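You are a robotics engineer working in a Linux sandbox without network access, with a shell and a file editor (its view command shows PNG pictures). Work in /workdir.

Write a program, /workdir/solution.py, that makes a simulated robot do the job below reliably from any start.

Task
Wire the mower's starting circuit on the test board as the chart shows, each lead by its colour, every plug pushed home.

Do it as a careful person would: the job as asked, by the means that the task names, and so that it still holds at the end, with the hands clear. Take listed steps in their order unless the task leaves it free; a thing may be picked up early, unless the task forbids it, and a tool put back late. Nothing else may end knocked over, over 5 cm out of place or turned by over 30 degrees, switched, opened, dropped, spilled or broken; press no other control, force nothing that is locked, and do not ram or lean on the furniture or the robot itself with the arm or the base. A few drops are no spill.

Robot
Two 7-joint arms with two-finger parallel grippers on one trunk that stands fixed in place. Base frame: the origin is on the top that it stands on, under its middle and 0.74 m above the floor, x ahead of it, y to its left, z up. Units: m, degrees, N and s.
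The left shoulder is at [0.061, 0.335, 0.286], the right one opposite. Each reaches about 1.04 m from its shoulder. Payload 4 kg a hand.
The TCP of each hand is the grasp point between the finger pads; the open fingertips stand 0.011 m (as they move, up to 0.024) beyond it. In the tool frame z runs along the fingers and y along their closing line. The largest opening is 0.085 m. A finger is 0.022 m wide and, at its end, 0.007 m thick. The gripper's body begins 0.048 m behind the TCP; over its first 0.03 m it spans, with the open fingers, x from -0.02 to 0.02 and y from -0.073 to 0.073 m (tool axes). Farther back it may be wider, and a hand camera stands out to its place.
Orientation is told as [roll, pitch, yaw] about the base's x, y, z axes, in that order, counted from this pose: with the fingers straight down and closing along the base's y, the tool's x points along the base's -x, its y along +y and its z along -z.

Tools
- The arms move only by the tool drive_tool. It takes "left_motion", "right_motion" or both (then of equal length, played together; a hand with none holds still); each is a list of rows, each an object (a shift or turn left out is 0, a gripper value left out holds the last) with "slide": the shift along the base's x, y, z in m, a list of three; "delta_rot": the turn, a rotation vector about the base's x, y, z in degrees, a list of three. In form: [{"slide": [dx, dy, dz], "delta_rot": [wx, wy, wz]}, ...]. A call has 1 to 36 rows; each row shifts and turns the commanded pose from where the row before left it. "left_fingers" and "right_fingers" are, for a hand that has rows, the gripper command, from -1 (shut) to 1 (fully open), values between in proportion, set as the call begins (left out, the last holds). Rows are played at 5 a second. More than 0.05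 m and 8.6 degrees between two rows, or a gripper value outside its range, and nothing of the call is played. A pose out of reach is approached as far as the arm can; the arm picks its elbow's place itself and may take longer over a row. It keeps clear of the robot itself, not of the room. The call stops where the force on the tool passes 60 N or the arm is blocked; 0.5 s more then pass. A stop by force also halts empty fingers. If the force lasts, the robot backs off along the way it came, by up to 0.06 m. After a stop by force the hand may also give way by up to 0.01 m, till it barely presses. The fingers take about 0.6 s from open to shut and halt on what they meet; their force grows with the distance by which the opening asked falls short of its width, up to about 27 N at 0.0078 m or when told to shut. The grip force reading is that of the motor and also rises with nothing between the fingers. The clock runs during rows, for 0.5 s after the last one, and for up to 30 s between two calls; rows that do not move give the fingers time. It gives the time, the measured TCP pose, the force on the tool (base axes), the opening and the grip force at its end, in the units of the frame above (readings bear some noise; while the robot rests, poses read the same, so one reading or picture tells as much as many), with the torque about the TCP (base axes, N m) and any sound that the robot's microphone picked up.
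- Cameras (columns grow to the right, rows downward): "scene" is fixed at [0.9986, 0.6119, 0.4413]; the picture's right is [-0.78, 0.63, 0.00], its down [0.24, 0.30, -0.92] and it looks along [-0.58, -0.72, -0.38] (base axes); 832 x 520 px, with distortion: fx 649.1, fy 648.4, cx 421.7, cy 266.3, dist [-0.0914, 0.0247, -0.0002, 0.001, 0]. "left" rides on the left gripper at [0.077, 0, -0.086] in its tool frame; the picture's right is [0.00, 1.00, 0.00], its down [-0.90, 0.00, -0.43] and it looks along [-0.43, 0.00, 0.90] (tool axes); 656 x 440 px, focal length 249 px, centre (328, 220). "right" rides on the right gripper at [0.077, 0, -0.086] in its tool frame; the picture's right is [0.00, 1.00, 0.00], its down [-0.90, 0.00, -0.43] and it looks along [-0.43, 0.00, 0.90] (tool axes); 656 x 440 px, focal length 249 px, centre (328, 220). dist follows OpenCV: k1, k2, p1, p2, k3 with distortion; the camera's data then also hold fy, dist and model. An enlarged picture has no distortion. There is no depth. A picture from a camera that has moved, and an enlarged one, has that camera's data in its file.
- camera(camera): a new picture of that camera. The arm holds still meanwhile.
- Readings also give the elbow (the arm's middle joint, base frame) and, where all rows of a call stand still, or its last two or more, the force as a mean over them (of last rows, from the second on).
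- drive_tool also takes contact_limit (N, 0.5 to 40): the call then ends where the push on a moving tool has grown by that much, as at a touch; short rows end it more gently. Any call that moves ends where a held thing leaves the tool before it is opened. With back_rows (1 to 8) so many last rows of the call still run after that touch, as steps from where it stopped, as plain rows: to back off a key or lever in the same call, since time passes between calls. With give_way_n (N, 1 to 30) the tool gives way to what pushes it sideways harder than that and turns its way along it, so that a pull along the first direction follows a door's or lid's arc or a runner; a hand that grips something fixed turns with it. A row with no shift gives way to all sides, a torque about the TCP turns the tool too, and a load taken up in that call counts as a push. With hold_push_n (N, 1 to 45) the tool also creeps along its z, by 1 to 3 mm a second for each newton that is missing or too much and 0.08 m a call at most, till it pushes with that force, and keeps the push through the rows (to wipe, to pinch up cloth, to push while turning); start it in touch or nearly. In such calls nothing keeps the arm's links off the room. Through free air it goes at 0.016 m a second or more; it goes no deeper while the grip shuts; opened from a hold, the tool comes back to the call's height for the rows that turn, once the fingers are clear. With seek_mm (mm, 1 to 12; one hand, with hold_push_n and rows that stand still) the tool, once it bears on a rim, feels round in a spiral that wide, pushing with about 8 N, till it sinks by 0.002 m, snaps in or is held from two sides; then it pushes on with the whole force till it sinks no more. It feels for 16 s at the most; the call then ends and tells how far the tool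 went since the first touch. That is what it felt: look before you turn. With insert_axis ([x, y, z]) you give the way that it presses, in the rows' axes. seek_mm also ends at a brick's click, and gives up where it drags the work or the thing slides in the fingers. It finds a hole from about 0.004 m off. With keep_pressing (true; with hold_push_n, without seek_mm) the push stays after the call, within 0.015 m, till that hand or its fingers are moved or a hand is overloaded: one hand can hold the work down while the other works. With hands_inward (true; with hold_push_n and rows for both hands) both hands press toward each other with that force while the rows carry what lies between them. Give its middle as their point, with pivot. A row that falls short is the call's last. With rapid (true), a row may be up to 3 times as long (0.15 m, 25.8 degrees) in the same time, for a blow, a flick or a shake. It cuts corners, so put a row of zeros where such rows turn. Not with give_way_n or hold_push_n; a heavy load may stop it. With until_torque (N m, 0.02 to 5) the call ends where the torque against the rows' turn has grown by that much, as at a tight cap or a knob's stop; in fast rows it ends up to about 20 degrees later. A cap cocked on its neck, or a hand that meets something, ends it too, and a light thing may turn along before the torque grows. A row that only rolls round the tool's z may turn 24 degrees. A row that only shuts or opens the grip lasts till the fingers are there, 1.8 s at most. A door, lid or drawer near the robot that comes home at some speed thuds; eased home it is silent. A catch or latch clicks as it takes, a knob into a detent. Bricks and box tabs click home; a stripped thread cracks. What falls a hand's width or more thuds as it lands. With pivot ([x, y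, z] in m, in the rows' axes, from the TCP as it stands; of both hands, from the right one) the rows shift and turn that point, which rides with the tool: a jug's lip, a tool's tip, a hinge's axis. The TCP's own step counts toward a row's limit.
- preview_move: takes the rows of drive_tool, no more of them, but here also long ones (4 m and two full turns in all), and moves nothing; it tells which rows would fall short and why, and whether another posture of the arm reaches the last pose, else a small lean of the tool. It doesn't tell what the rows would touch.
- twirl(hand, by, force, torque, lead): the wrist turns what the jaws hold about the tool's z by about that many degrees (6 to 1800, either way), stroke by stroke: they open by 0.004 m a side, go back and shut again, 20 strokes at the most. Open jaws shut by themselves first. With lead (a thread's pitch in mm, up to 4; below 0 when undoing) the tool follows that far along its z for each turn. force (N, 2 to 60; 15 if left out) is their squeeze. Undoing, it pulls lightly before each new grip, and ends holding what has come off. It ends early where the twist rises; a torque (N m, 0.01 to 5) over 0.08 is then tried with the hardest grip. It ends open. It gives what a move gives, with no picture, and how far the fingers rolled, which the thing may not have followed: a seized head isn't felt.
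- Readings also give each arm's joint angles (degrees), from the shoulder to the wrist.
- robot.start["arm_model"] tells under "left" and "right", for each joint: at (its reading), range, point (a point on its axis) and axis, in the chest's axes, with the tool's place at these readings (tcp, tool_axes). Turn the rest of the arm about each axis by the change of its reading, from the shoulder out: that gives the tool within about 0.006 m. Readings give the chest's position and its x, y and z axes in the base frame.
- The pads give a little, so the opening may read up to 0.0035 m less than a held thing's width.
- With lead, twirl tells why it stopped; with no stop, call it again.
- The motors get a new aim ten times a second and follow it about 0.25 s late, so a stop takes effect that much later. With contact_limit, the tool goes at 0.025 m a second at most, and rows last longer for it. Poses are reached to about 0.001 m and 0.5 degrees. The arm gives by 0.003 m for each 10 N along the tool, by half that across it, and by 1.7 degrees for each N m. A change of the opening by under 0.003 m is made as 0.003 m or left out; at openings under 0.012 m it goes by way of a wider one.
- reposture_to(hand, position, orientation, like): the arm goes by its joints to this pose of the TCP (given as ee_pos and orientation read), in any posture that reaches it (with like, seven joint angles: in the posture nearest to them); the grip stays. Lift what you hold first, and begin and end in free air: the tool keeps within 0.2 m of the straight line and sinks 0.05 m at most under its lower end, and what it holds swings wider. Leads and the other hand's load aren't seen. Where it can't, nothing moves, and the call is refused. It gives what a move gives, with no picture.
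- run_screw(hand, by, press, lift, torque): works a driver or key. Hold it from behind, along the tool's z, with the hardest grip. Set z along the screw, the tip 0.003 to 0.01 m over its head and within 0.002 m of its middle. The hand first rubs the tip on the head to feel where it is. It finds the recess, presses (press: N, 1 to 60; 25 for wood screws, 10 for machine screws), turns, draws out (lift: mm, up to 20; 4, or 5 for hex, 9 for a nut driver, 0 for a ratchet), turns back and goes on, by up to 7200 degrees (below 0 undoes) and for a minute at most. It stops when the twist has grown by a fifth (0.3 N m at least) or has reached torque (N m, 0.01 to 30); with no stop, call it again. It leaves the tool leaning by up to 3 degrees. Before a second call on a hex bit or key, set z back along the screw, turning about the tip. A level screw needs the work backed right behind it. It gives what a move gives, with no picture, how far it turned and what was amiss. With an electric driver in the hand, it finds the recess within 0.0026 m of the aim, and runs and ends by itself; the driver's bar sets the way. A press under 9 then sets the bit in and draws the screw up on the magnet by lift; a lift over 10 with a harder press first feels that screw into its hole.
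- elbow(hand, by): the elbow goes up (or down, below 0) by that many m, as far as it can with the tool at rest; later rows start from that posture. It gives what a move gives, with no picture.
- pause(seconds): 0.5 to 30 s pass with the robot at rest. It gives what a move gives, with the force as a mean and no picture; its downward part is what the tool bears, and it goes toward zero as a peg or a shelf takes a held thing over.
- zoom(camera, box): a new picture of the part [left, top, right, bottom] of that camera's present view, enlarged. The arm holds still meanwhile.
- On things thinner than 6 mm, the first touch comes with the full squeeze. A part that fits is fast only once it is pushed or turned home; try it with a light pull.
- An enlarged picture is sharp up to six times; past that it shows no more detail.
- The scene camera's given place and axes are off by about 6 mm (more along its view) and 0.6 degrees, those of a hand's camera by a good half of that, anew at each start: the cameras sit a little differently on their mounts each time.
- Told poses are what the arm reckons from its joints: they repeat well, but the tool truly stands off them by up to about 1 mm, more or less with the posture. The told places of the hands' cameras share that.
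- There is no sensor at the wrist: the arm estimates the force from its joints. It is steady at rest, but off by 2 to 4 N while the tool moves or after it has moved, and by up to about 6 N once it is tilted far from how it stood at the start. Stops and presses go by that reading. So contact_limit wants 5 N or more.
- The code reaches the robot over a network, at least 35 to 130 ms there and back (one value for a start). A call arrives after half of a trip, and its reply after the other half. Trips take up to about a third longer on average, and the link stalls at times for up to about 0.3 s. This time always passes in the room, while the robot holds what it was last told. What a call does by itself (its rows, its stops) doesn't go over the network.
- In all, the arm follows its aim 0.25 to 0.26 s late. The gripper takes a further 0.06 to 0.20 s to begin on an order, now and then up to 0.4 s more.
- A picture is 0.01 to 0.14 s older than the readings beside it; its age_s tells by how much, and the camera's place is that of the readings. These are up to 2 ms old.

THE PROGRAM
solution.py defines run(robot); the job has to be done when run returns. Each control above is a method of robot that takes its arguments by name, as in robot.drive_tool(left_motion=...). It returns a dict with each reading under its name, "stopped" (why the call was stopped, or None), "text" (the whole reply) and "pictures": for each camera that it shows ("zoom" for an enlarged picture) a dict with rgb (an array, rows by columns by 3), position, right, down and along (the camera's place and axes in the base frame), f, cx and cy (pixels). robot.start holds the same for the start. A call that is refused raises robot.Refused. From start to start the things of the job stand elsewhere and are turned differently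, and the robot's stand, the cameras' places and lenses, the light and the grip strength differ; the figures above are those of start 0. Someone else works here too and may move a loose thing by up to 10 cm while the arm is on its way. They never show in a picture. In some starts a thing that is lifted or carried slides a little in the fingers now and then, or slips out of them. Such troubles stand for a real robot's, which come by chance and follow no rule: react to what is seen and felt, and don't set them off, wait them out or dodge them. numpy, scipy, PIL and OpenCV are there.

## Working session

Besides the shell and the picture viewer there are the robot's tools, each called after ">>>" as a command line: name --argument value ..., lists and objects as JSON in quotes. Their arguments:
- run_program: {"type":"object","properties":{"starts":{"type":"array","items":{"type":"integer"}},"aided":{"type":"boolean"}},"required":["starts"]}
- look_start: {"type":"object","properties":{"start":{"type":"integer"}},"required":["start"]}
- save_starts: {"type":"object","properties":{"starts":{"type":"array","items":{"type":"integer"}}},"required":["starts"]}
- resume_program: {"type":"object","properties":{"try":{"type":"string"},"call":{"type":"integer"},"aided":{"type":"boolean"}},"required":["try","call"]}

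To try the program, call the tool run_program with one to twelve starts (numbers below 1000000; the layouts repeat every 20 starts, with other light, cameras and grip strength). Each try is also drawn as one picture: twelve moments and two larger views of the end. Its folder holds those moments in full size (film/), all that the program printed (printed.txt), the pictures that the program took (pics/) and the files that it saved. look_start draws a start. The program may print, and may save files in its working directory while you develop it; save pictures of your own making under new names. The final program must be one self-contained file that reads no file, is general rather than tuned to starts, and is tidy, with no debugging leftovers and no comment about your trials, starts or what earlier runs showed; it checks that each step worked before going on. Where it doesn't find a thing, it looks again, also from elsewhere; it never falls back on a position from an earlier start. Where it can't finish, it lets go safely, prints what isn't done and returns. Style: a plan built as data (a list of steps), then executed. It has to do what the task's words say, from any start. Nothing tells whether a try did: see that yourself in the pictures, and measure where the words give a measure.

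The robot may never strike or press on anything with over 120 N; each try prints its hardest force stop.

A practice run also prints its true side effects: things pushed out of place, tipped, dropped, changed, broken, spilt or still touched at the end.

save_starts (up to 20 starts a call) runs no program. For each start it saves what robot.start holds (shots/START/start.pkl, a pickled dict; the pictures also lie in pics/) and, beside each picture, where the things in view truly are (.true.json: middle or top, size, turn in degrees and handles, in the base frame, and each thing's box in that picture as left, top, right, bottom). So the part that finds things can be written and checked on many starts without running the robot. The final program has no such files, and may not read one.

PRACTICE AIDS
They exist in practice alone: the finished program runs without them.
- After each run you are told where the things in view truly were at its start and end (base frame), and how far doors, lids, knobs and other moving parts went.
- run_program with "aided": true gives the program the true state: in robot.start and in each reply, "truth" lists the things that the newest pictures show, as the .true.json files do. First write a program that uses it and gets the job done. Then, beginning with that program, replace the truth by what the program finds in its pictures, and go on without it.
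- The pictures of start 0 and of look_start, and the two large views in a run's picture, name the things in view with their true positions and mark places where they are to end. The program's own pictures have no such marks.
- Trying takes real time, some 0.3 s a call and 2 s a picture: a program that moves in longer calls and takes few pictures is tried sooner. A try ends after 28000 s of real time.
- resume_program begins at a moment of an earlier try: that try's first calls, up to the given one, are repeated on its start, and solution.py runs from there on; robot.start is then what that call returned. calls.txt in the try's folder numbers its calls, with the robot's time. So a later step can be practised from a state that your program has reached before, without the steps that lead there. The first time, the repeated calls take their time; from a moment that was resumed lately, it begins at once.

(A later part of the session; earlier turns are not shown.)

```bash
cd /workdir; ls; ls src w runs | head -120; wc -l src/*.py
```

```text
build.py
pics
runs
shots
solution.py
src
start0
w
runs:
002_start0
003_start0
004_start0
005_start0
006_start0
007_start0
008_start0
010_start0
011_start0
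012_start0
012_start2
012_start5
013_start1
013_start10
013_start14
013_start29
014_start0
014_start14
015_start0
015_start1
015_start10
015_start14
016_start102
016_start103
016_start104
016_start105
016_start106
016_start107
016_start108
016_start109
016_start111
016_start112
016_start113
016_start115
017_start201
017_start204
017_start205
017_start206
017_start207
017_start208
017_start209
017_start210
017_start212
017_start214
017_start215
017_start217

src:
a_model.py
b_vision.py
b_vision2.py
c_arm.py
d_rig.py
e_plan.py
e_touch.py
f_job.py
g_run.py
z_dev.py

w:
D.pkl
H.pkl
R.pkl
a.png
b.png
ba.pkl
ba.py
c.pkl
collect.py
dev.py
iktest.py
lib0.py
map_10.png
map_14.png
map_29.png
map_t1.png
model.py
mont.py
parts.py
prof.py
r.png
rows_black_a.pkl
rows_black_b.pkl
rows_blue_b.pkl
rows_red_b.pkl
rows_yellow_b.pkl
sc0.png
sc1.png
sc2.png
sc3.png
sc4.png
show.py
src_ctx3
src_ctx4
t1.py
t10.py
t11.py
t12.py
t13.py
t14.py
t15.py
t16.py
t17.py
t18.py
t19.py
t2.py
t20.py
t21.py
t22.py
t23.py
t24.py
t25.py
t26.py
t27.py
t28.py
t3.py
t4.py
t5.py
t6.py
   164 src/a_model.py
   320 src/b_vision.py
   228 src/b_vision2.py
   173 src/c_arm.py
   214 src/d_rig.py
   260 src/e_plan.py
   253 src/e_touch.py
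   341 src/f_job.py
    17 src/g_run.py
   163 src/z_dev.py
  2133 total
```

```bash
cd /workdir; cat src/a_*.py src/b_vision.py
```

```text
"""Wire the mower's starting circuit as its chart shows.

The leads lie flat and the sockets face up. A plug is therefore taken with the hand leaning over its
cord, stood upright by tipping the hand the other way, lined up by the hand's camera and pushed in
till it snaps. Where the arm can't lean like that, the plug is first laid down in a better place.
Lengths are in metres, angles in radians, unless a name says otherwise.
"""
import copy
from collections import namedtuple
from contextlib import contextmanager

import cv2
import numpy as np
from scipy.ndimage import distance_transform_edt, map_coordinates
from scipy.optimize import least_squares
from scipy.spatial.transform import Rotation

DEG = np.pi / 180
UP = np.array([0.0, 0.0, 1.0])
HANDS = ("left", "right")

# ---------------------------------------------------------------------------------------------
# The things. Board frame: origin under the plate's middle, x to its front, y toward the solenoid.
# ---------------------------------------------------------------------------------------------

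BOARD_BOXES = [  # least corner, greatest corner, material
    ((-0.105, -0.210, 0.000), (0.105, 0.210, 0.012), "wood"),
    ((-0.080, -0.193, 0.012), (-0.009, -0.079, 0.098), "dark"),
    ((-0.077, 0.030, 0.012), (-0.025, 0.168, 0.072), "brass"),
    ((0.031, -0.193, 0.012), (0.085, -0.067, 0.052), "grey"),
    ((0.031, -0.016, 0.012), (0.085, 0.072, 0.052), "dark"),
    ((0.028, 0.072, 0.012), (0.088, 0.174, 0.074), "dark"),
    ((0.040, 0.174, 0.024), (0.076, 0.196, 0.061), "dark"),
]
SOCKETS = {
    "battery -": (-0.0521, -0.1698, 0.098), "battery +": (-0.0521, -0.1018, 0.098),
    "solenoid COIL": (-0.0567, 0.053, 0.072), "solenoid IN": (-0.0567, 0.099, 0.072),
    "solenoid OUT": (-0.0567, 0.145, 0.072),
    "switch LIGHTS": (0.0528, -0.1309, 0.052), "switch START": (0.0528, -0.0889, 0.052),
    "motor -": (0.053, 0.0059, 0.052), "motor +": (0.053, 0.0519, 0.052),
}
RING_RADIUS, BUSHING_RADIUS = 0.0073, 0.003  # round each socket's hole
LABEL_OFFSET = (0.023, 0.0, 0.00025)  # from a socket to the middle of its white label
LABEL_HALF = (0.0071, 0.0181)

# The chart is a leaning panel; places on it are (across from its middle, up from its foot).
CHART_HALF_WIDTH, CHART_HEIGHT, CHART_DEPTH, CHART_SLOPE = 0.21, 0.30, 0.193, 62 * DEG
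CHART_TERMINALS = {
    "battery -": (-0.1595, 0.174), "battery +": (-0.0885, 0.174),
    "solenoid COIL": (0.072, 0.180), "solenoid IN": (0.120, 0.180), "solenoid OUT": (0.168, 0.180),
    "switch LIGHTS": (-0.120, 0.087), "switch START": (-0.076, 0.087),
    "motor -": (0.0235, 0.087), "motor +": (0.072, 0.087),
}
CHART_FRAMES = [(-0.184, 0.157, -0.0645, 0.240), (0.047, 0.163, 0.193, 0.246),
                (-0.186, 0.019, -0.055, 0.104), (0.001, 0.019, 0.095, 0.104)]
CHART_TEXTS = [(-0.185, 0.278, 0.185, 0.292), (-0.177, 0.219, -0.072, 0.234), (0.057, 0.224, 0.183, 0.241),
               (0.054, 0.196, 0.186, 0.208), (-0.180, 0.025, -0.062, 0.039), (0.006, 0.029, 0.088, 0.036),
               (-0.139, 0.060, -0.058, 0.068), (-0.172, 0.200, -0.146, 0.205), (0.011, 0.068, 0.037, 0.073)]

COLOURS = ("yellow", "red", "blue", "black")  # in this order the fewest leads get in the hand's way
PLUG_RADIUS, PLUG_FACE, PLUG_TIP = 0.006, 0.015, 0.029  # its face and its pin's tip, from its middle
OPEN = 0.022  # the fingers' opening for taking a plug
LEAD_SPARE = 0.19  # a lead is this much longer than the way between its sockets


class Trouble(Exception):
    """A step didn't work out; the message says how."""


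class Stuck(Trouble):
    """A plug can't be found, or can't be handled where it is."""


# ---------------------------------------------------------------------------------------------
# Geometry
# ---------------------------------------------------------------------------------------------

def unit(v):
    return v / (np.linalg.norm(v, axis=-1, keepdims=True) + 1e-12)


def wrap(angle):
    return (angle + np.pi) % (2 * np.pi) - np.pi


def heading(angle):
    return np.stack([np.cos(angle), np.sin(angle), np.zeros_like(angle)], -1)


def bearing(v):
    return np.arctan2(v[..., 1], v[..., 0])


def spin(axis, angle):
    """Rotation matrices about the coordinate axis 0, 1 or 2."""
    angle = np.asarray(angle, float)
    i, j = (axis + 1) % 3, (axis + 2) % 3
    m = np.zeros(angle.shape + (3, 3))
    m[..., axis, axis] = 1
    m[..., i, i] = m[..., j, j] = np.cos(angle)
    m[..., j, i] = np.sin(angle)
    m[..., i, j] = -np.sin(angle)
    return m


def turned(rotation, v):
    return (rotation @ np.asarray(v, float)[..., None])[..., 0]


def transposed(rotation):
    return np.swapaxes(rotation, -1, -2)


def grid(*axes):
    """Every combination of the values, a row each."""
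    return np.stack(np.meshgrid(*axes, indexing="ij"), -1).reshape(-1, len(axes))


def span(half, step):
    n = int(round(half / step))
    return np.arange(-n, n + 1) * step


def placed(pose, points):
    """Points of a thing that stands at pose (x, y, yaw), in the base frame; poses may be many."""
    pose = np.asarray(pose, float)
    shift = np.concatenate([pose[..., :2], np.zeros_like(pose[..., :1])], -1)
    moved = np.asarray(points, float) @ transposed(spin(2, pose[..., 2]))
    return moved + (shift[..., None, :] if pose.ndim > 1 else shift)


def relative(pose, points):
    return (points - [pose[0], pose[1], 0]) @ spin(2, pose[2])


def box_distance(points, low, high):
    outside = np.maximum(np.subtract(low, points), np.subtract(points, high))
    return np.linalg.norm(np.maximum(outside, 0), axis=-1) + np.minimum(outside.max(-1), 0)


def segment_distance(points, a, b):
    t = np.clip((points - a) @ (b - a) / ((b - a) @ (b - a) + 1e-12), 0, 1)
    return np.linalg.norm(points - a - t[..., None] * (b - a), axis=-1)


def hidden_by_board(board, eye, points):
    """Which of the points the board's parts hide from the eye."""
    eye, points = relative(board, eye), relative(board, points)
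    way = points - eye
    way = np.where(np.abs(way) < 1e-9, 1e-9, way)
    hidden = np.zeros(points.shape[:-1], bool)
    for low, high, _ in BOARD_BOXES:
        a, b = (low - eye) / way, (high - eye) / way
        enter, leave = np.minimum(a, b).max(-1), np.maximum(a, b).min(-1)
        hidden |= (enter < leave) & (enter < 0.995) & (leave > 0)
    return hidden


def on_chart(across, up):
    """Places on the chart's panel in the chart's frame (origin at the middle of its foot, x to its front)."""
    across, up = np.broadcast_arrays(across, up)
    return np.stack([-up * np.cos(CHART_SLOPE), across, up * np.sin(CHART_SLOPE)], -1)


# ---------------------------------------------------------------------------------------------
# Pictures
# ---------------------------------------------------------------------------------------------

class View:
    """A picture with its camera. mount is the camera's error: a shift and a turn in its own axes."""

    def __init__(self, picture, mount=np.zeros(6)):
        self.picture, self.cover = picture, None
        self.rgb = np.asarray(picture["rgb"], np.float32)
        self.size = np.array(self.rgb.shape[1::-1])
        self.focal = np.array([picture["f"], picture.get("fy", picture["f"])])
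        self.centre = np.array([picture["cx"], picture["cy"]])
        self.radial = picture["dist"][:2] if "dist" in picture else None
        self.remount(mount)

    def remount(self, mount):
        axes = np.array([self.picture[name] for name in ("right", "down", "along")], float)
        self.eye = self.picture["position"] + mount[:3] @ axes
        self.axes = Rotation.from_rotvec(mount[3:]).as_matrix().T @ axes
        return self

    def project(self, points):
        local = (points - self.eye) @ self.axes.T
        flat = local[..., :2] / np.maximum(local[..., 2:], 1e-3)
        if self.radial is not None:
            r2 = np.minimum((flat ** 2).sum(-1, keepdims=True), 1.5)
            flat = flat * (1 + self.radial[0] * r2 + self.radial[1] * r2 ** 2)
        return flat * self.focal + self.centre

    def scale(self, point):
        """Pixels to the metre at this point."""
        return self.focal[0] / ((point - self.eye) @ self.axes[2])

    def inside(self, pixels, border=2):
        return ((pixels > border) & (pixels < self.size - border)).all(-1)

    def sample(self, image, pixels):
        """The image's values at these pixels, interpolated."""
        flat = pixels.reshape(-1, 2).astype(np.float32) - 0.5
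        count = len(flat)
        flat = np.resize(flat, (count // 4096 + 1, 4096, 2))
        values = cv2.remap(image, flat, None, cv2.INTER_LINEAR, borderMode=cv2.BORDER_REPLICATE)
        return values.reshape((-1,) + image.shape[2:])[:count].reshape(pixels.shape[:-1] + image.shape[2:])

    def shows(self, points):
        """Which points lie in the picture and not behind the robot's own parts."""
        pixels = self.project(points)
        if self.cover is None:
            return self.inside(pixels)
        return self.inside(pixels) & (self.sample(self.cover, pixels) > (points - self.eye) @ self.axes[2])

    def cover_with(self, balls):
        """Notes how far the camera sees at each pixel, with these balls (x, y, z, radius) in its way."""
        self.cover = np.full(self.rgb.shape[:2], 9, np.float32)
        depths = (balls[:, :3] - self.eye) @ self.axes[2]
        for i in np.argsort(-depths):
            if depths[i] > balls[i, 3] + 0.01:
                size = int(self.focal[0] * balls[i, 3] / depths[i] * 1.15) + 2
                cv2.circle(self.cover, tuple(int(c) for c in self.project(balls[i, :3])), size, float(depths[i]), -1)


def blurred(image, sigma):
    return cv2.GaussianBlur(np.asarray(image, np.float32), (0, 0), sigma)


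def correlation(samples, pattern):
    """Normalised correlation along the last axis."""
    return (unit(samples - samples.mean(-1, keepdims=True)) * unit(pattern - pattern.mean())).sum(-1)


def best_apart(poses, scores, count, apart=0.06):
    """The best few poses that lie apart from one another."""
    scores, best = scores.copy(), []
    while len(best) < count and scores.max() > -np.inf:
        best.append(poses[scores.argmax()])
        scores[np.linalg.norm(poses[:, :2] - best[-1][:2], axis=1) < apart] = -np.inf
    return best


# ---- the board -------------------------------------------------------------------------------

LOOKS = {  # brightness, yellowness
    "table": (0.8, 0.0), "wood": (0.8, 0.55), "dark": (0.0, 0.0), "brass": (0.8, 1.0), "grey": (0.6, -0.1)}


def board_surface(step):
    """Points on the board's parts and on the table round it, with how they look."""
    points, looks = [], []
    for low, high, material in [((-0.135, -0.24, -0.001), (0.135, 0.24, 0.0), "table")] + BOARD_BOXES:
        ticks = [np.linspace(a, b, 2 * max(1, round((b - a) / step)) + 1)[1::2] for a, b in zip(low, high)]
        faces = [(2, high[2])]
        if high[2] > 0.02:
            faces += [(axis, side[axis]) for axis in (0, 1) for side in (low, high)]
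        for axis, level in faces:
            face = grid(*[[level] if i == axis else ticks[i] for i in range(3)])
            points.append(face)
            looks += [LOOKS[material]] * len(face)
    return np.concatenate(points), np.array(looks)


def guess_board(view, count=4):
    """Likely poses of the board in a picture from afar, the best first, each with its score."""
    _, green, blue = np.moveaxis(view.rgb, -1, 0)
    maps = np.dstack([np.minimum(np.log(view.rgb.max(-1) + 15), np.log(np.median(view.rgb.max(-1)) + 15)),
                      (green - blue) / (green + blue + 20)])

    def scores(poses, near, step, blur):
        points, looks = board_surface(step)
        seen = ~hidden_by_board(near, view.eye, placed(near, points))
        image, result = blurred(maps, blur), []
        for some in np.array_split(poses, len(poses) // 2000 + 1):
            values = view.sample(image, view.project(placed(some, points[seen])))
            result.append(sum(correlation(values[..., i], looks[seen, i]) for i in (0, 1)) / 2)
        return np.concatenate(result)

    middle = view.eye - view.axes[2] * view.eye[2] / view.axes[2, 2]
    poses = grid(np.arange(-0.1, 0.95, 0.02), span(1.1, 0.02), span(30 * DEG, 10 * DEG))
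    poses = poses[view.inside(view.project(poses * [1, 1, 0]), 40)]
    poses = poses[np.linalg.norm(poses[:, :2] - middle[:2], axis=1) < 0.45]
    guesses = []
    for pose in best_apart(poses, scores(poses, [middle[0], middle[1], 0], 0.028, 5), count, 0.12):
        for shift, turn, blur in ((0.006, 2.5 * DEG, 2.5), (0.002, 0.8 * DEG, 1.5)):
            near = pose + grid(span(4 * shift, shift), span(4 * shift, shift), span(3 * turn, turn))
            score = scores(near, pose, 0.012, blur)
            pose = near[score.argmax()]
        guesses.append((score.max(), pose))
    return sorted(guesses, key=lambda guess: -guess[0])


def label_edges(sockets=SOCKETS):
    """Points on the edges of the sockets' labels and their outward normals, in the board's frame."""
    outline = [(side, along, side, 0) for side in (-1, 1) for along in np.linspace(-0.85, 0.85, 8)]
    outline += [(along, side, 0, side) for side in (-1, 1) for along in np.linspace(-0.7, 0.7, 6)]
    outline = np.array(outline)
    flat = np.zeros((len(outline), 1))
    points = [np.add(SOCKETS[name], LABEL_OFFSET) + np.c_[outline[:, :2] * LABEL_HALF, flat] for name in sockets]
    return np.concatenate(points), np.tile(np.c_[outline[:, 2:], flat], (len(points), 1))


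def match_labels(view, poses, reach, sockets=SOCKETS):
    """Of these board poses, the one whose labels lie best on white patches, and a score up to 1."""
    points, normals = label_edges(sockets)
    seen = view.shows(placed(poses.mean(0), points))
    if seen.sum() < 12:
        return poses.mean(0), 0.0
    points, normals = points[seen], normals[seen]
    scale = view.focal[0] / np.linalg.norm(placed(poses.mean(0), points.mean(0)) - view.eye)
    white = np.log(blurred(view.rgb[..., 2], max(0.6, 0.3 * reach * scale)) + 15)
    scores = []
    for some in np.array_split(poses, len(poses) // 2000 + 1):
        inner, outer = (view.sample(white, view.project(placed(some, points + side * reach * normals)))
                        for side in (-1, 1))
        scores.append(np.clip((inner - outer) / 0.3, -1, 1).mean(-1))
    scores = np.concatenate(scores)
    return poses[scores.argmax()], scores.max()


def match_board(view, guess):
    """The board's pose in a picture from above, up to a hand's width from the guess, and a score up to 1."""
    poses = guess + grid(span(0.1, 0.005), span(0.13, 0.005), span(21 * DEG, 1.5 * DEG))
    return match_near(view, match_labels(view, poses, 0.004)[0], turn=1.5 * DEG)


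def match_near(view, board, sockets=SOCKETS, turn=0.0):
    """The pose near this one at which the board's labels lie best in the picture, and a score up to 1."""
    for half, step, reach in ((0.012, 0.0015, 0.002), (0.0016, 0.0004, 0.001)):
        poses = board + grid(span(half, step), span(half, step), span(turn, 0.3 * DEG))
        board, score = match_labels(view, poses, reach, sockets)
    return board, score


def trace_edges(view, image, points, normals, reach, least):
    """Seeks, across each edge, where the image falls most steeply going outward.
    Gives which edges were found, their pixels and their normals in the picture."""
    pixels = view.project(points)
    along = unit(view.project(points + 1e-3 * np.cross(UP, normals)) - pixels)
    across = along[:, ::-1] * [1, -1]
    scale = ((view.project(points + 1e-3 * normals) - pixels) * across).sum(-1) / 1e-3
    across *= np.sign(scale)[:, None]
    offsets = np.maximum(np.abs(scale) * reach, 1.5)[:, None] * np.linspace(-1, 1, 61)
    line = pixels[:, None] + offsets[..., None] * across[:, None]
    fall = view.sample(image, line - 0.7 * across[:, None]) - view.sample(image, line + 0.7 * across[:, None])
    peak, rows = fall.argmax(1), np.arange(len(points))
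    weight = np.maximum(fall - 0.6 * fall[rows, peak][:, None], 0)
    weight *= np.abs(offsets - offsets[rows, peak][:, None]) < 2
    offset = (weight * offsets).sum(1) / (weight.sum(1) + 1e-9)
    found = (peak > 0) & (peak < 60) & (fall[rows, peak] > least) & view.shows(points)
    return found, pixels + offset[:, None] * across, across


def measure_labels(view, board, reach=0.0015, sockets=SOCKETS):
    """The label edges that the picture shows: their board points, pixels and normals."""
    points, normals = label_edges(sockets)
    world = placed(board, points)
    found, pixels, across = trace_edges(view, blurred(view.rgb[..., 2], 0.7), world,
                                        normals @ spin(2, board[2]).T, reach, 6)
    found &= ~hidden_by_board(board, view.eye, world)
    return points[found], pixels[found], across[found]


def calibrate(board, mounts, stations):
    """The board's pose and both cameras' mounts that fit best what was seen from the stations, and the
    typical miss in pixels. A station is a hand and its pictures from one place, each with its label edges."""
    def residuals(x):
        slack = x[15:].reshape(-1, 6)  # the arm stands a little off its told pose at each station
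        misses = [x[3:15] / np.tile([0.004] * 3 + [0.008] * 3, 2), (slack / ([0.0004] * 3 + [0.001] * 3)).ravel()]
        for (hand, pictures), error in zip(stations, slack):
            mount = x[3:15].reshape(2, 6)[HANDS.index(hand)] + error
            for view, (points, pixels, across) in pictures:
                miss = ((view.remount(mount).project(placed(x[:3], points)) - pixels) * across).sum(-1)
                misses.append(miss / (1 + (miss / 0.7) ** 2) ** 0.25)
        return np.concatenate(misses)

    x = np.r_[board, mounts["left"], mounts["right"], np.zeros(6 * len(stations))]
    fit = least_squares(residuals, x, x_scale=1e-3, max_nfev=30)
    residuals(fit.x)
    return fit.x[:3], dict(zip(HANDS, fit.x[3:15].reshape(2, 6))), np.median(np.abs(fit.fun))


def find_socket(view, hole):
    """Where the picture shows a socket, with its ring and its bushing, near this hole; and a score up to 1."""
    image, outward = blurred(np.log(view.rgb + 20), 0.8), heading(np.arange(48) * 7.5 * DEG)
    rim = view.project(hole + BUSHING_RADIUS * outward)
    across = unit(np.roll(rim, 1, 0) - np.roll(rim, -1, 0))[:, ::-1] * [1, -1]
    across *= np.sign((across * (rim - rim.mean(0))).sum()) * view.scale(hole)
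    sight, seen = unit(hole - view.eye), hole
    for reach, step in ((0.0036, 0.0003), (0.0003, 0.0001)):
        centres = seen + grid(span(reach, step), span(reach, step)) @ np.linalg.svd(sight[None])[2][1:]
        pixels = view.project(centres[:, None] + RING_RADIUS * outward)
        inner, ring, outer = (view.sample(image, pixels + side * 0.001 * across) for side in (-1, 0, 1))
        steps = np.linalg.norm([ring - inner, ring - outer, inner - outer], axis=-1)
        ridge = np.maximum(np.minimum(steps[0], steps[1]) - 0.5 * steps[2], 0)
        pixels = view.project(centres[:, None] + BUSHING_RADIUS * outward)
        inner, outer = (view.sample(image[..., 2], pixels + side * 0.0003 * across) for side in (-1, 1))
        scores = (np.tanh(ridge / 0.6) + np.tanh((inner - outer) / 0.3)).mean(1) / 2
        seen = centres[scores.argmax()]
    return seen, scores.max()


# ---- the chart -------------------------------------------------------------------------------

def chart_pattern(step):
    """The chart's print without its wires, dark on light, as an image whose rows go up the panel."""
    fine = 0.001
    image = np.ones((round(CHART_HEIGHT / fine), round(2 * CHART_HALF_WIDTH / fine)), np.float32)

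    def at(across, up):
        return round((across + CHART_HALF_WIDTH) / fine), round(up / fine)

    for frame in CHART_FRAMES:
        cv2.rectangle(image, at(*frame[:2]), at(*frame[2:]), 0.85, -1)
        cv2.rectangle(image, at(*frame[:2]), at(*frame[2:]), 0.2, 1)
    for text in CHART_TEXTS:
        cv2.rectangle(image, at(*text[:2]), at(*text[2:]), 0.5, -1)
    for terminal in CHART_TERMINALS.values():
        cv2.circle(image, at(*terminal), 7, 1.0, -1)
        cv2.circle(image, at(*terminal), 7, 0.2, 2)
    return cv2.resize(image, None, fx=fine / step, fy=fine / step, interpolation=cv2.INTER_AREA)


def find_chart(view, near, reach, turn, step):
    """The chart's pose within reach (ahead, aside) and turn of the pose near, and a score up to 1."""
    def ink(image):
        image = np.log(image + 0.05)
        return np.clip(blurred(image, 0.7) - blurred(image, 0.016 / step), -0.25, 0.1)

    pattern = chart_pattern(step)
    rows, columns = pattern.shape
    pattern = ink(pattern)[2:-2, 2:-2]
    distance = np.linalg.norm(placed(near, on_chart(0.0, CHART_HEIGHT / 2)) - view.eye)
    grey = blurred(view.rgb.mean(-1) / 255, max(0.5, 0.3 * step * view.focal[0] / distance))
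    aside, slack = round(reach[1] / step), 3
    across = (np.arange(2 - aside, columns + aside - 2) + 0.5) * step - CHART_HALF_WIDTH
    up = (np.arange(2 - slack, rows + slack - 2) + 0.5) * step
    panel = on_chart(across[None], up[:, None])
    best = (-1.0, near)
    for ahead, yaw in grid(span(reach[0], 3 * step), span(turn, 14 * step)):
        pose = np.r_[placed(near, [ahead, 0, 0])[:2], near[2] + yaw]
        points = placed(pose, panel)
        image = ink(view.sample(grey, view.project(points))) * view.shows(points)
        image += 0.01 * np.sin(np.arange(image.size, dtype=np.float32) ** 2).reshape(image.shape)
        _, score, _, (column, _) = cv2.minMaxLoc(cv2.matchTemplate(image, pattern, cv2.TM_CCOEFF_NORMED))
        if score > best[0]:
            best = (score, np.r_[placed(pose, [0, (column - aside) * step, 0])[:2], pose[2]])
    return best[1], best[0]


def read_chart(view, chart):
    """The colour of the wire at each terminal that the picture shows clearly (None for no wire)."""
    step, half, slack = 0.001, 10, 12
    ticks = np.arange(-half, half + 1)
    ring = np.exp(-((np.hypot(ticks[None], ticks[:, None]) - 7) / 1.2) ** 2).astype(np.float32)
    ticks = np.arange(-half - slack, half + slack + 1) * step
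    colours = {}
    for name, (across, up) in CHART_TERMINALS.items():
        def seen(right, above):
            return view.sample(view.rgb, view.project(placed(chart, on_chart(across + right, up + above))))

        darkness = -np.log(seen(ticks[None], ticks[:, None]).mean(-1) + 10)
        _, score, _, spot = cv2.minMaxLoc(cv2.matchTemplate(darkness, ring, cv2.TM_CCOEFF_NORMED))
        if score < 0.5:
            continue
        across, up = across + (spot[0] - slack) * step, up + (spot[1] - slack) * step
        stub = np.linspace(0.0105, 0.0145, 5) * np.sign(0.135 - up)  # wires leave toward the chart's middle
        if not view.shows(placed(chart, on_chart(across + np.array([[-0.008], [0.008]]), up + stub))).all():
            continue
        paper = np.median(seen(np.array([[-0.008], [0.008]]), stub[None]).reshape(-1, 3), 0)
        red, green, blue = np.median(seen(0.0, stub), 0) / (paper + 1)
        if min(red, green, blue) > 0.8:
            colours[name] = None
        elif abs(red - blue) < 0.25:
            colours[name] = "black"
        elif blue > red:
            colours[name] = "blue"
        else:
            colours[name] = "yellow" if green - blue > red - green else "red"
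    return colours
```

```bash
cd /workdir; cat src/b_vision2.py src/c_arm.py
```

```text
# ---- the table and the plugs -----------------------------------------------------------------

Plug = namedtuple("Plug", "score middle axis")  # the axis points to the pin


def likeness(rgb, colour):
    """How much each pixel looks like a lead of this colour; only differences between pixels mean anything."""
    red, green, blue = np.moveaxis(np.log(rgb + 8), -1, 0)
    return {"red": red - np.maximum(green, blue), "yellow": np.minimum(red, green) - blue,
            "blue": blue - np.maximum(red, green - 0.4), "black": -np.maximum(red, np.maximum(green, blue))}[colour]


def raster(board, low, high, step):
    """Points where a plug's axis would lie, on the table or the board, between two corners in the
    board's frame; rows go along x, columns along y."""
    xs, ys = np.arange(low[0], high[0], step), np.arange(low[1], high[1], step)
    points = grid(xs, ys, [PLUG_RADIUS])
    for least, greatest, _ in BOARD_BOXES:
        points[box_distance(points[:, :2], least[:2], greatest[:2]) < 0, 2] = greatest[2] + PLUG_RADIUS
    return placed(board, points).reshape(len(xs), len(ys), 3)


def plug_evidence(image):
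    """For a plug lying at each pixel with its pin down the rows: how well all its parts show, up to 1. A pixel is
    a millimetre; the layers are log red, green and blue, the likeness to the plug's colour and its lead over others."""
    def at(layer, along, aside=0):
        return np.roll(layer, (-along, -aside), (0, 1))

    def mean(layer, first, last, width=1):
        return at(cv2.blur(layer, (width, last - first + 1)), (first + last + 1) // 2)

    def best(layer, width, length=1):
        return cv2.dilate(layer, np.ones((length, width)))

    def sides(layer, aside):
        return (at(layer, 0, aside) + at(layer, 0, -aside)) / 2

    def some(amount, scale):
        return np.tanh(np.maximum(amount, 0) / scale)

    def ridge(layer, aside):
        return layer - np.maximum(at(layer, 0, aside), at(layer, 0, -aside))

    def step(along, aside):
        return some(np.sqrt(sum((at(layer, along, aside) - at(layer, -along, -aside)) ** 2 for layer in image[:3])), 0.5)

    red, own, purity = image[0], image[3], image[4]
    metal = some(np.maximum(ridge(red, 3), 0.5 * ridge(-red, 3)), 0.25)
    cord, edge = some(ridge(own, 5), 0.2), step(0, 1)
    flank, body = best(mean(edge, -10, 13), 3), mean(own, -10, 13, 3)
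    parts = [  # weight, evidence
        (4, mean(metal, 18, 26)),  # the pin
        (2, some(mean(own, 10, 14) - mean(own, 18, 23), 0.5)),
        (3, 1 - mean(best(metal, 3), 33, 39)),  # nothing beyond its tip
        (6, 1 - sides(mean(edge, 20, 30), 6)),  # nothing beside it
        (5, at(best(mean(step(1, 0), 0, 0, 11), 1, 3), 15)),  # the body's face
        (2, some(mean(best(own, 7), 11, 14) - sides(mean(own, 18, 22, 3), 5), 0.3)),
        (4, np.sqrt(at(flank, 0, 6) * at(flank, 0, -6))),  # its flanks
        (2, some(best(body, 9) - sides(body, 11), 0.4)),  # its colour
        (5, some(mean(purity, -10, 13, 7) - 0.3, 0.4)),
        (4, best(mean(cord, -30, -22), 5)),  # the cord
        (4, mean(best(cord, 13), -44, -32))]
    return np.exp(sum(weight * np.log(0.1 + 0.9 * evidence) for weight, evidence in parts) / 20)


def spot_plugs(view, colour, points, allowed, count):
    """Plugs that seem to lie at the allowed points of a millimetre raster, the best first."""
    rgb = blurred(view.sample(blurred(view.rgb, max(0.3, 0.0004 * view.scale(points.mean((0, 1))))), view.project(points)), 0.5)
    foreign = np.max([likeness(rgb, name) for name in COLOURS if name not in (colour, "black")], 0)
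    own = likeness(rgb, colour)
    layers = [*np.moveaxis(np.log(rgb + 12), -1, 0), own, 1.5 - 2 * foreign if colour == "black" else own - foreign]
    size, side = rgb.shape[1::-1], int(np.hypot(*rgb.shape[:2]))
    scores, yaws = np.zeros(rgb.shape[:2], np.float32), np.zeros(rgb.shape[:2])
    for yaw in range(0, 360, 6):
        turn = cv2.getRotationMatrix2D(np.divide(size, 2), -yaw, 1)
        turn[:, 2] += np.subtract(side, size) / 2
        image = [cv2.warpAffine(layer, turn, (side, side), borderMode=cv2.BORDER_REPLICATE) for layer in layers]
        score = cv2.warpAffine(plug_evidence(image), turn, size, flags=cv2.INTER_LINEAR | cv2.WARP_INVERSE_MAP)
        yaws[score > scores], scores = yaw * DEG, np.maximum(score, scores)
    rows = np.dstack([points, yaws + bearing(points[1, 0] - points[0, 0]), scores * (allowed & view.shows(points))]).reshape(-1, 5)
    return [Plug(row[4], row[:3], heading(row[3])) for row in best_apart(rows, rows[:, 4], count, 0.011)]


def plug_outline(slant):
    """Points on the outline of a plug whose axis makes an angle of this cosine with the line of sight, as rows:
    along the axis, aside, toward the eye, the outward normal's share along and aside, and whether it is coloured."""
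    rows = [(along, PLUG_RADIUS, 0, 0, 1, 1) for along in (-0.0105, -0.0088, -0.0055, -0.0025, *np.arange(0.001, 0.0145, 0.0019))]
    rows += [(along, 0.004 + (along + 0.013) * 0.156, 0, 0, 1, 1) for along in (-0.0145, -0.0162, -0.018, -0.0198)]
    rows += [(along, 0.0017, 0, 0, 1, 0) for along in (0.0175, 0.0195, 0.0215, 0.0235, 0.0255)]
    for end, along, radius, angles in ((1, PLUG_FACE, 0.0059, (25, 42, 55, 66)), (-1, -0.0123, 0.0057, (20, 33))):
        for angle in np.radians(angles):
            rows.append((along, radius * np.cos(angle), end * np.sign(slant) * radius * np.sin(angle),
                         end * np.sin(angle), abs(slant) * np.cos(angle), 1))
    rows += [(PLUG_TIP - 0.0003, 0.0004, 0.0006 * np.sign(slant), 1, 0, 0)]
    rows = np.array(rows)
    lengthwise = np.sqrt(1 - slant ** 2)  # what lies before or behind the body doesn't stand out
    seen_at, bulge = rows[:, 0] * lengthwise, abs(slant) * np.sqrt(np.maximum(PLUG_RADIUS ** 2 - rows[:, 1] ** 2, 0))
    rows = rows[(rows[:, 1] > 0.0041) | (rows[:, 3] != 0) | (seen_at > PLUG_FACE * lengthwise + bulge + 0.0005)
                | (seen_at < -0.012 * lengthwise - bulge)]
    return np.concatenate([rows, rows * [1, -1, 1, 1, -1, 1]]).T


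class PlugImage:
    """Tells how plugs of one colour, in poses near the expected one, fit the edges in a picture."""

    def __init__(self, view, colour, expected):
        self.view, self.outline = view, plug_outline(unit(expected.middle - view.eye) @ expected.axis)
        self.scale = view.scale(expected.middle)
        self.image, self.blurs = np.dstack([np.log(view.rgb + 12), likeness(view.rgb, colour)]), {}

    def edges(self, middles, axes):
        """The pixels on the plugs' outlines and the outward normals there."""
        view, (along, aside, toward, ahead, outward, _) = self.view, self.outline[..., None]
        side = unit(np.cross(axes, middles - view.eye))[:, None]
        points = middles[:, None] + along * axes[:, None] + aside * side + toward * np.cross(axes[:, None], side)
        pixels = view.project(points)
        sideways = unit(view.project(points + 1e-3 * side) - pixels)
        forward = unit(view.project(points + 1e-3 * axes[:, None]) - pixels)
        return pixels, unit(ahead * forward + outward * sideways)

    def contrast(self, pixels, normals, reach):
        """How much the picture looks like the plug's edge at these pixels, across reach pixels to each side."""
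        if reach not in self.blurs:
            self.blurs[reach] = blurred(self.image, 0.6 * reach)
        inner, outer = (self.view.sample(self.blurs[reach], pixels + side * reach * normals) for side in (-1, 1))
        edge = np.linalg.norm((inner - outer)[..., :3], axis=-1) / np.sqrt(3)
        return np.where(self.outline[5], (inner - outer)[..., 3] + 0.3 * edge, 2 * edge) * self.view.inside(pixels, reach)

    def scores(self, middles, axes, probe):
        """Scores up to 1 from the contrast across the outlines, taken probe metres to each side."""
        contrast = self.contrast(*self.edges(middles, axes), round(max(probe * self.scale, 1.0), 1))
        return (contrast / (np.abs(contrast) + 0.35)).mean(-1)

    def trace(self, middle, axis):
        """Where the edges near this plug's outline lie exactly: pixels, normals and how far to trust each."""
        pixels, normals = (part[0] for part in self.edges(middle[None], axis[None]))
        offsets = np.linspace(-1, 1, 41)[:, None] * max(2.5, 0.0005 * self.scale)
        contrast = self.contrast(pixels + offsets[..., None] * normals, normals, 1.2)
        peak, height = contrast.argmax(0), contrast.max(0)
        weight = np.maximum(contrast - 0.6 * height, 0) * (np.abs(offsets - offsets[peak, 0]) < 2)
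        offset = (weight * offsets).sum(0) / (weight.sum(0) + 1e-9)
        trust = np.clip(height / 0.3 - 0.3, 0, 1) * (peak > 0) * (peak < 40)
        return pixels + offset[:, None] * normals, normals, trust


def fit_plug(views, colour, expected, frame, spread):
    """The plug near the expected one that fits the pictures best, with a score up to 1. spread tells how
    far it may be off: along the frame's three axes, and turned toward its second and third."""
    images, random = [PlugImage(view, colour, expected) for view in views], np.random.default_rng(0)
    mean, cover = np.zeros(5), np.eye(5)

    def plugs(x):
        x = np.atleast_2d(x) * spread
        return expected.middle + x[:, :3] @ frame.T, unit(expected.axis + x[:, 3:] @ frame[:, 1:].T)

    def sunk(x):
        """How many millimetres the plugs would reach into the table."""
        middles, axes = plugs(x)
        return 1000 * np.maximum(PLUG_RADIUS - 0.001 + 0.013 * np.abs(axes[:, 2]) - middles[:, 2], 0)

    def scores(x, probe):
        return np.mean([image.scores(*plugs(x), probe) for image in images], 0) - 0.005 * sunk(x) ** 2

    def residuals(x):
        misses = np.concatenate([((image.edges(*plugs(x))[0][0] - pixels) * normals).sum(-1) * trust / 0.8
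                                 for image, (pixels, normals, trust) in zip(images, traces)])
        return np.r_[x, sunk(x), misses / (1 + misses ** 2) ** 0.35]

    for probe in np.repeat([0.0012, 0.0005], 4):
        tries = random.multivariate_normal(mean, cover, 400)
        elite = tries[np.argsort(0.004 * (tries ** 2).sum(1) - scores(tries, probe))[:32]]
        mean, cover = elite.mean(0), 1.5 * np.cov(elite.T) + 0.1 * cover
    for _ in range(2):
        traces = [image.trace(*(part[0] for part in plugs(mean))) for image in images]
        mean = least_squares(residuals, mean, max_nfev=12).x
    return Plug(scores(mean, 0.0006)[0], *(part[0] for part in plugs(mean)))


def spot_near(view, colour, board, place, reach, count):
    """Plugs that seem to lie within reach of the place, the best first."""
    near = relative(board, place)[:2]
    points = raster(board, near - reach - 0.046, near + reach + 0.046, 0.001)
    return spot_plugs(view, colour, points, np.linalg.norm((points - place)[..., :2], axis=-1) < reach, count)


def plug_ends(plug):
    return plug.middle + np.outer([-0.022, PLUG_TIP], plug.axis)


class Table:
    """A map of where the table was last seen bare."""

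    CORNER, STEP = np.array([0.45, 0.75]), 0.003

    def __init__(self, board):
        self.board, self.points = board, raster(board, -self.CORNER, self.CORNER, self.STEP)
        self.points[..., 2] = 0
        self.bare = np.zeros(self.points.shape[:2], bool)
        self.leads = {colour: self.bare.copy() for colour in COLOURS}

    def update(self, view, seen):
        """Takes in a picture from above; seen tells at which of the map's points nothing stands in its way."""
        rgb = view.sample(blurred(view.rgb, 0.6), view.project(self.points))
        logs = np.log(rgb + 8)
        tint = logs[..., [0, 2]] - logs[..., 1:2]
        grey = seen & (np.abs(tint[..., 0] - tint[..., 1]) < 0.45)
        if grey.sum() < 500:
            return
        tint -= np.median(tint[grey], 0)
        rough = cv2.morphologyEx(logs[..., 1], cv2.MORPH_GRADIENT, np.ones((3, 3))) > 0.35
        plain = (np.abs(tint[..., 0] - tint[..., 1]) < 0.45) & (np.abs(tint) < 0.33).all(-1)
        self.bare[seen] = (plain & ~rough)[seen]
        for colour in COLOURS:
            thin = cv2.morphologyEx(likeness(rgb, colour), cv2.MORPH_TOPHAT, np.ones((7, 7))) > 0.3
            if colour == "black":
                thin &= np.abs(tint).max(-1) < 0.33
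            self.leads[colour][seen] = (distance_transform_edt(~thin) <= 2)[seen]

    def free_round(self, points, colour):
        """How far from each point the table is bare, but for the lead of this colour."""
        cells = (relative(self.board, points)[..., :2] + self.CORNER) / self.STEP
        free = self.bare | self.leads[colour]
        _, parts = cv2.connectedComponents(cv2.erode(free.astype(np.uint8), np.ones((3, 3))))
        beside_board = np.unique(parts[box_distance(relative(self.board, self.points), *BOARD_BOXES[0][:2]) < 0.06])
        distances = distance_transform_edt(free) * self.STEP * np.isin(parts, beside_board[beside_board > 0])
        return map_coordinates(distances, np.moveaxis(cells, -1, 0), order=1)


# ---------------------------------------------------------------------------------------------
# The arms and the room they move in
# ---------------------------------------------------------------------------------------------

SWIVELS = span(75 * DEG, 15 * DEG)  # the elbow's places round the line from shoulder to wrist
JOINT_WEIGHTS = np.array([1.0, 1.0, 0.7, 1.0, 0.5, 0.7, 0.3])
REST = np.radians([70, 15, 0, 70, 0, 95, 0])  # high up and out to the arm's own side
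FINGERTIP, PAD_HALF = np.array([0.0, 0.0, 0.024]), 0.011
DOWNWARD = np.diag([1.0, -1.0, -1.0])  # the tool's axes with the fingers down and the camera toward x


def hand_balls(opening):
    """Balls that fill the hand, as rows of x, y, z and radius in the tool's frame."""
    gap = opening / 2
    paired = [(0.007, gap + 0.004, 0.019, 0.005), (-0.007, gap + 0.004, 0.019, 0.005),
              (0, gap + 0.003, 0.003, 0.012), (0, gap + 0.004, -0.012, 0.013), (0, gap + 0.016, -0.032, 0.019),
              (0, 0.049, -0.058, 0.02), (0, 0.051, -0.08, 0.02), (0, 0.02, -0.07, 0.025), (0, 0.02, -0.095, 0.027),
              (0.057, 0.03, -0.158, 0.026)]
    single = [(-0.043, 0, -0.095, 0.02), (-0.043, 0, -0.115, 0.02), (0.05, 0, -0.11, 0.02), (0.081, 0, -0.102, 0.023),
              (0.057, 0, -0.158, 0.026), (0, 0, -0.125, 0.044), (0, 0, -0.16, 0.048), (0, 0, -0.21, 0.052),
              (0, 0, -0.26, 0.052), (0, 0, -0.31, 0.056)]
    return np.concatenate([paired, np.multiply(paired, [1, -1, 1, 1]), single])


def carried(position, rotation, points):
    """Points of the tool's frame in the base frame, for one or many poses of the tool."""
    return position[..., None, :] + points @ transposed(rotation)


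def crowding(clearance, wanted):
    """The cost of having less clearance than wanted; none at all is ruled out."""
    return np.where(clearance < 0, np.inf, (np.maximum(wanted - clearance, 0) / wanted) ** 2)


def cheapest(costs, count):
    """The indices of the few least costs that are finite."""
    order = np.argsort(costs)[:count]
    return order[np.isfinite(costs[order])]


class Arm:
    """An arm's joints, from the robot's own model."""

    def __init__(self, start, hand):
        model, chest, middle = start["arm_model"][hand], np.array(start["chest axes"]), start["chest position"]
        self.at, self.limits = np.radians(model["at"]), np.radians(model["range"]).T
        self.limits[0, 3] = 12 * DEG  # an arm stretched further can't be steered
        self.pivots, self.axes = model["point"] @ chest + middle, unit(model["axis"] @ chest)
        self.tcp, self.tool = model["tcp"] @ chest + middle, (model["tool_axes"] @ chest).T
        tcp, _, pivots, axes = self.forward(np.zeros(7))
        self.signs = np.sign(axes.sum(1))
        self.shoulder = np.r_[pivots[0, :2], pivots[1, 2]]
        self.upper, self.fore, self.wrist = np.diff(np.r_[pivots[1::2, 2], tcp[2]])
        self.offsets = np.diff(pivots[[0, 2, 4], 1])
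        self.rest = REST * self.signs * [np.sign(self.shoulder[1]), 1, 1, 1, 1, 1, 1]

    def forward(self, joints):
        """The tool's position and rotation and the joints' pivots and axes at these joint angles."""
        rotation, shift, pivots, axes = np.eye(3), np.zeros(joints.shape[:-1] + (3,)), [], []
        for i in range(7):
            pivots.append(rotation @ self.pivots[i] + shift)
            axes.append(rotation @ self.axes[i] + 0 * shift)
            turn = Rotation.from_rotvec(np.reshape(joints[..., i] - self.at[i], (-1, 1)) * self.axes[i])
            rotation = rotation @ turn.as_matrix().reshape(joints.shape[:-1] + (3, 3))
            shift = pivots[-1] - rotation @ self.pivots[i]
        return rotation @ self.tcp + shift, rotation @ self.tool, np.stack(pivots, -2), np.stack(axes, -2)

    def postures(self, position, rotation):
        """For each tool pose, the joint angles, elbow and wrist for every swivel and both flips of the wrist."""
        aim = way = (position - self.wrist * rotation[..., 2] - self.shoulder)[..., None, :]
        for _ in range(3):
            reach = np.linalg.norm(way, axis=-1, keepdims=True)
            along = way / reach
            above = unit(UP - along * along[..., 2:])
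            outward = np.cos(SWIVELS)[:, None] * above + np.sin(SWIVELS)[:, None] * np.cross(along, above)
            cosine = np.clip((self.upper ** 2 + reach ** 2 - self.fore ** 2) / (2 * self.upper * reach), -1, 1)
            upper = cosine * along + np.sqrt(1 - cosine ** 2) * outward
            side = np.where((upper * aim)[..., :2].sum(-1) < 0, -1, 1)
            angles = [bearing(upper * side[..., None]), side * np.arccos(np.clip(upper[..., 2], -1, 1))]
            first = spin(2, angles[0]) @ spin(1, angles[1])
            fore = turned(transposed(first), unit(way - self.upper * upper))
            angles += [bearing(fore), np.arccos(fore[..., 2])]
            second = first @ spin(2, angles[2]) @ spin(1, angles[3])
            way = aim - self.offsets[0] * first[..., 1] - self.offsets[1] * second[..., 1]
        rest = transposed(second) @ (rotation * [-1, -1, 1])[..., None, :, :]
        angles += [bearing(rest[..., 2]), np.arccos(np.clip(rest[..., 2, 2], -1, 1)),
                   np.arctan2(rest[..., 2, 1], -rest[..., 2, 0])]
        joints = np.stack(angles, -1)
        flipped = wrap(joints * [1, 1, 1, 1, 1, -1, 1] + [0, 0, 0, 0, np.pi, 0, np.pi])
        joints = np.concatenate([joints, flipped], -2) * self.signs
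        return joints, self.shoulder + self.upper * upper, self.shoulder + aim

    def strain(self, joints):
        """The cost of joint angles near their limits."""
        margin = np.minimum(joints - self.limits[0], self.limits[1] - joints)
        return crowding(margin - 3 * DEG, 15 * DEG).sum(-1)

    def capsules(self, joints):
        """The arm above its shoulder as capsules: one end, the other, radius."""
        tcp, _, pivots, _ = self.forward(joints)
        return [(pivots[1], pivots[3], 0.06), (pivots[3], pivots[5], 0.06), (pivots[5], tcp, 0.1)]


class Room:
    """What the arms have to keep clear of."""

    def __init__(self, arms):
        self.board = self.chart = None
        self.plugged = set()  # the sockets that hold a plug
        self.posts = [(arm.shoulder * [1, 1, 0], arm.shoulder, 0.05) for arm in arms.values()]
        self.posts += [(np.zeros(3), np.array([-0.2, 0, 1.0]), 0.035), (np.zeros(3), np.array([0.04, 0, 0.08]), 0.05)]
        self.arms = {hand: arm.capsules(arm.rest) for hand, arm in arms.items()}

    def socket(self, name):
        return placed(self.board, SOCKETS[name])

    def tall_things(self, points, hand, own_base=True):
        """The distance from the robot's other parts, from the chart and from the unseen room behind the robot."""
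        posts = [post for name, post in zip(HANDS + (None, None), self.posts) if own_base or name != hand]
        posts += self.arms[other(hand)]
        distance = np.min([segment_distance(points, a, b) - radius for a, b, radius in posts], 0)
        distance = np.minimum(distance, box_distance(points, (-9, -9, -9), (-0.07, 9, 0.27)))
        if self.chart is not None:
            local = relative(self.chart, points)
            top = CHART_HEIGHT * np.sin(CHART_SLOPE)
            body = box_distance(local, (-CHART_DEPTH, -CHART_HALF_WIDTH, -9), (0, CHART_HALF_WIDTH, top))
            face = local[..., 0] * np.sin(CHART_SLOPE) + local[..., 2] * np.cos(CHART_SLOPE)
            distance = np.minimum(distance, np.maximum(body, face) - 0.005)
        return distance

    def in_sight(self, view, hand, points):
        """Which of the points the picture shows with neither the board, the chart nor the robot before them."""
        seen = view.shows(points)
        shown = points[seen]
        sights = shown + np.array([0, 0.04, 0.1, 0.2, 0.35, 0.5, 0.65])[:, None, None] * (view.eye - shown)
        seen[seen] = ~hidden_by_board(self.board, view.eye, shown) & (self.tall_things(sights, hand) > 0).all(0)
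        return seen

    def low_things(self, points):
        """The distance from the board and the plugs in it, with the rise of their cords."""
        distance = np.full(points.shape[:-1], 0.05)
        if self.board is not None:
            local = relative(self.board, points)
            near = (np.abs(local) < [0.2, 0.3, 0.26]).all(-1)
            local = local[near]
            distances = [box_distance(local, low, high) for low, high, _ in BOARD_BOXES]
            for name in self.plugged:
                foot = np.array(SOCKETS[name])
                distances.append(segment_distance(local, foot, foot + UP * 0.055) - 0.007)
            distance[near] = np.minimum(np.min(distances, 0), 0.05)
        return distance

    def hand_cost(self, hand, position, rotation, balls, wanted=0.015):
        """The cost of the hand's nearness to things, at each of the tool's poses."""
        centres, radii = carried(position, rotation, balls[:, :3]), balls[:, 3]
        low = np.minimum(self.low_things(centres), np.where(radii > 0.015, centres[..., 2], 1)) - radii
        low = np.where(low + radii < 0.05, low, 1)
        tall = self.tall_things(centres, hand) - radii
        return crowding(low.min(-1), wanted) + crowding(tall.min(-1), 0.04)

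    def link_cost(self, hand, shoulder, elbow, wrist):
        """The cost of the upper arm's and the forearm's nearness to things."""
        points = [shoulder + t * (elbow - shoulder) for t in (0.6, 1.0)]
        points += [elbow + t * (wrist - elbow) for t in (0.25, 0.5, 0.75)]
        points = np.stack(points, -2)
        clearance = np.minimum(self.tall_things(points, hand, own_base=False), points[..., 2] - 0.15)
        return crowding(clearance.min(-1) - 0.055, 0.05)


def other(hand):
    return HANDS[1 - HANDS.index(hand)]
```

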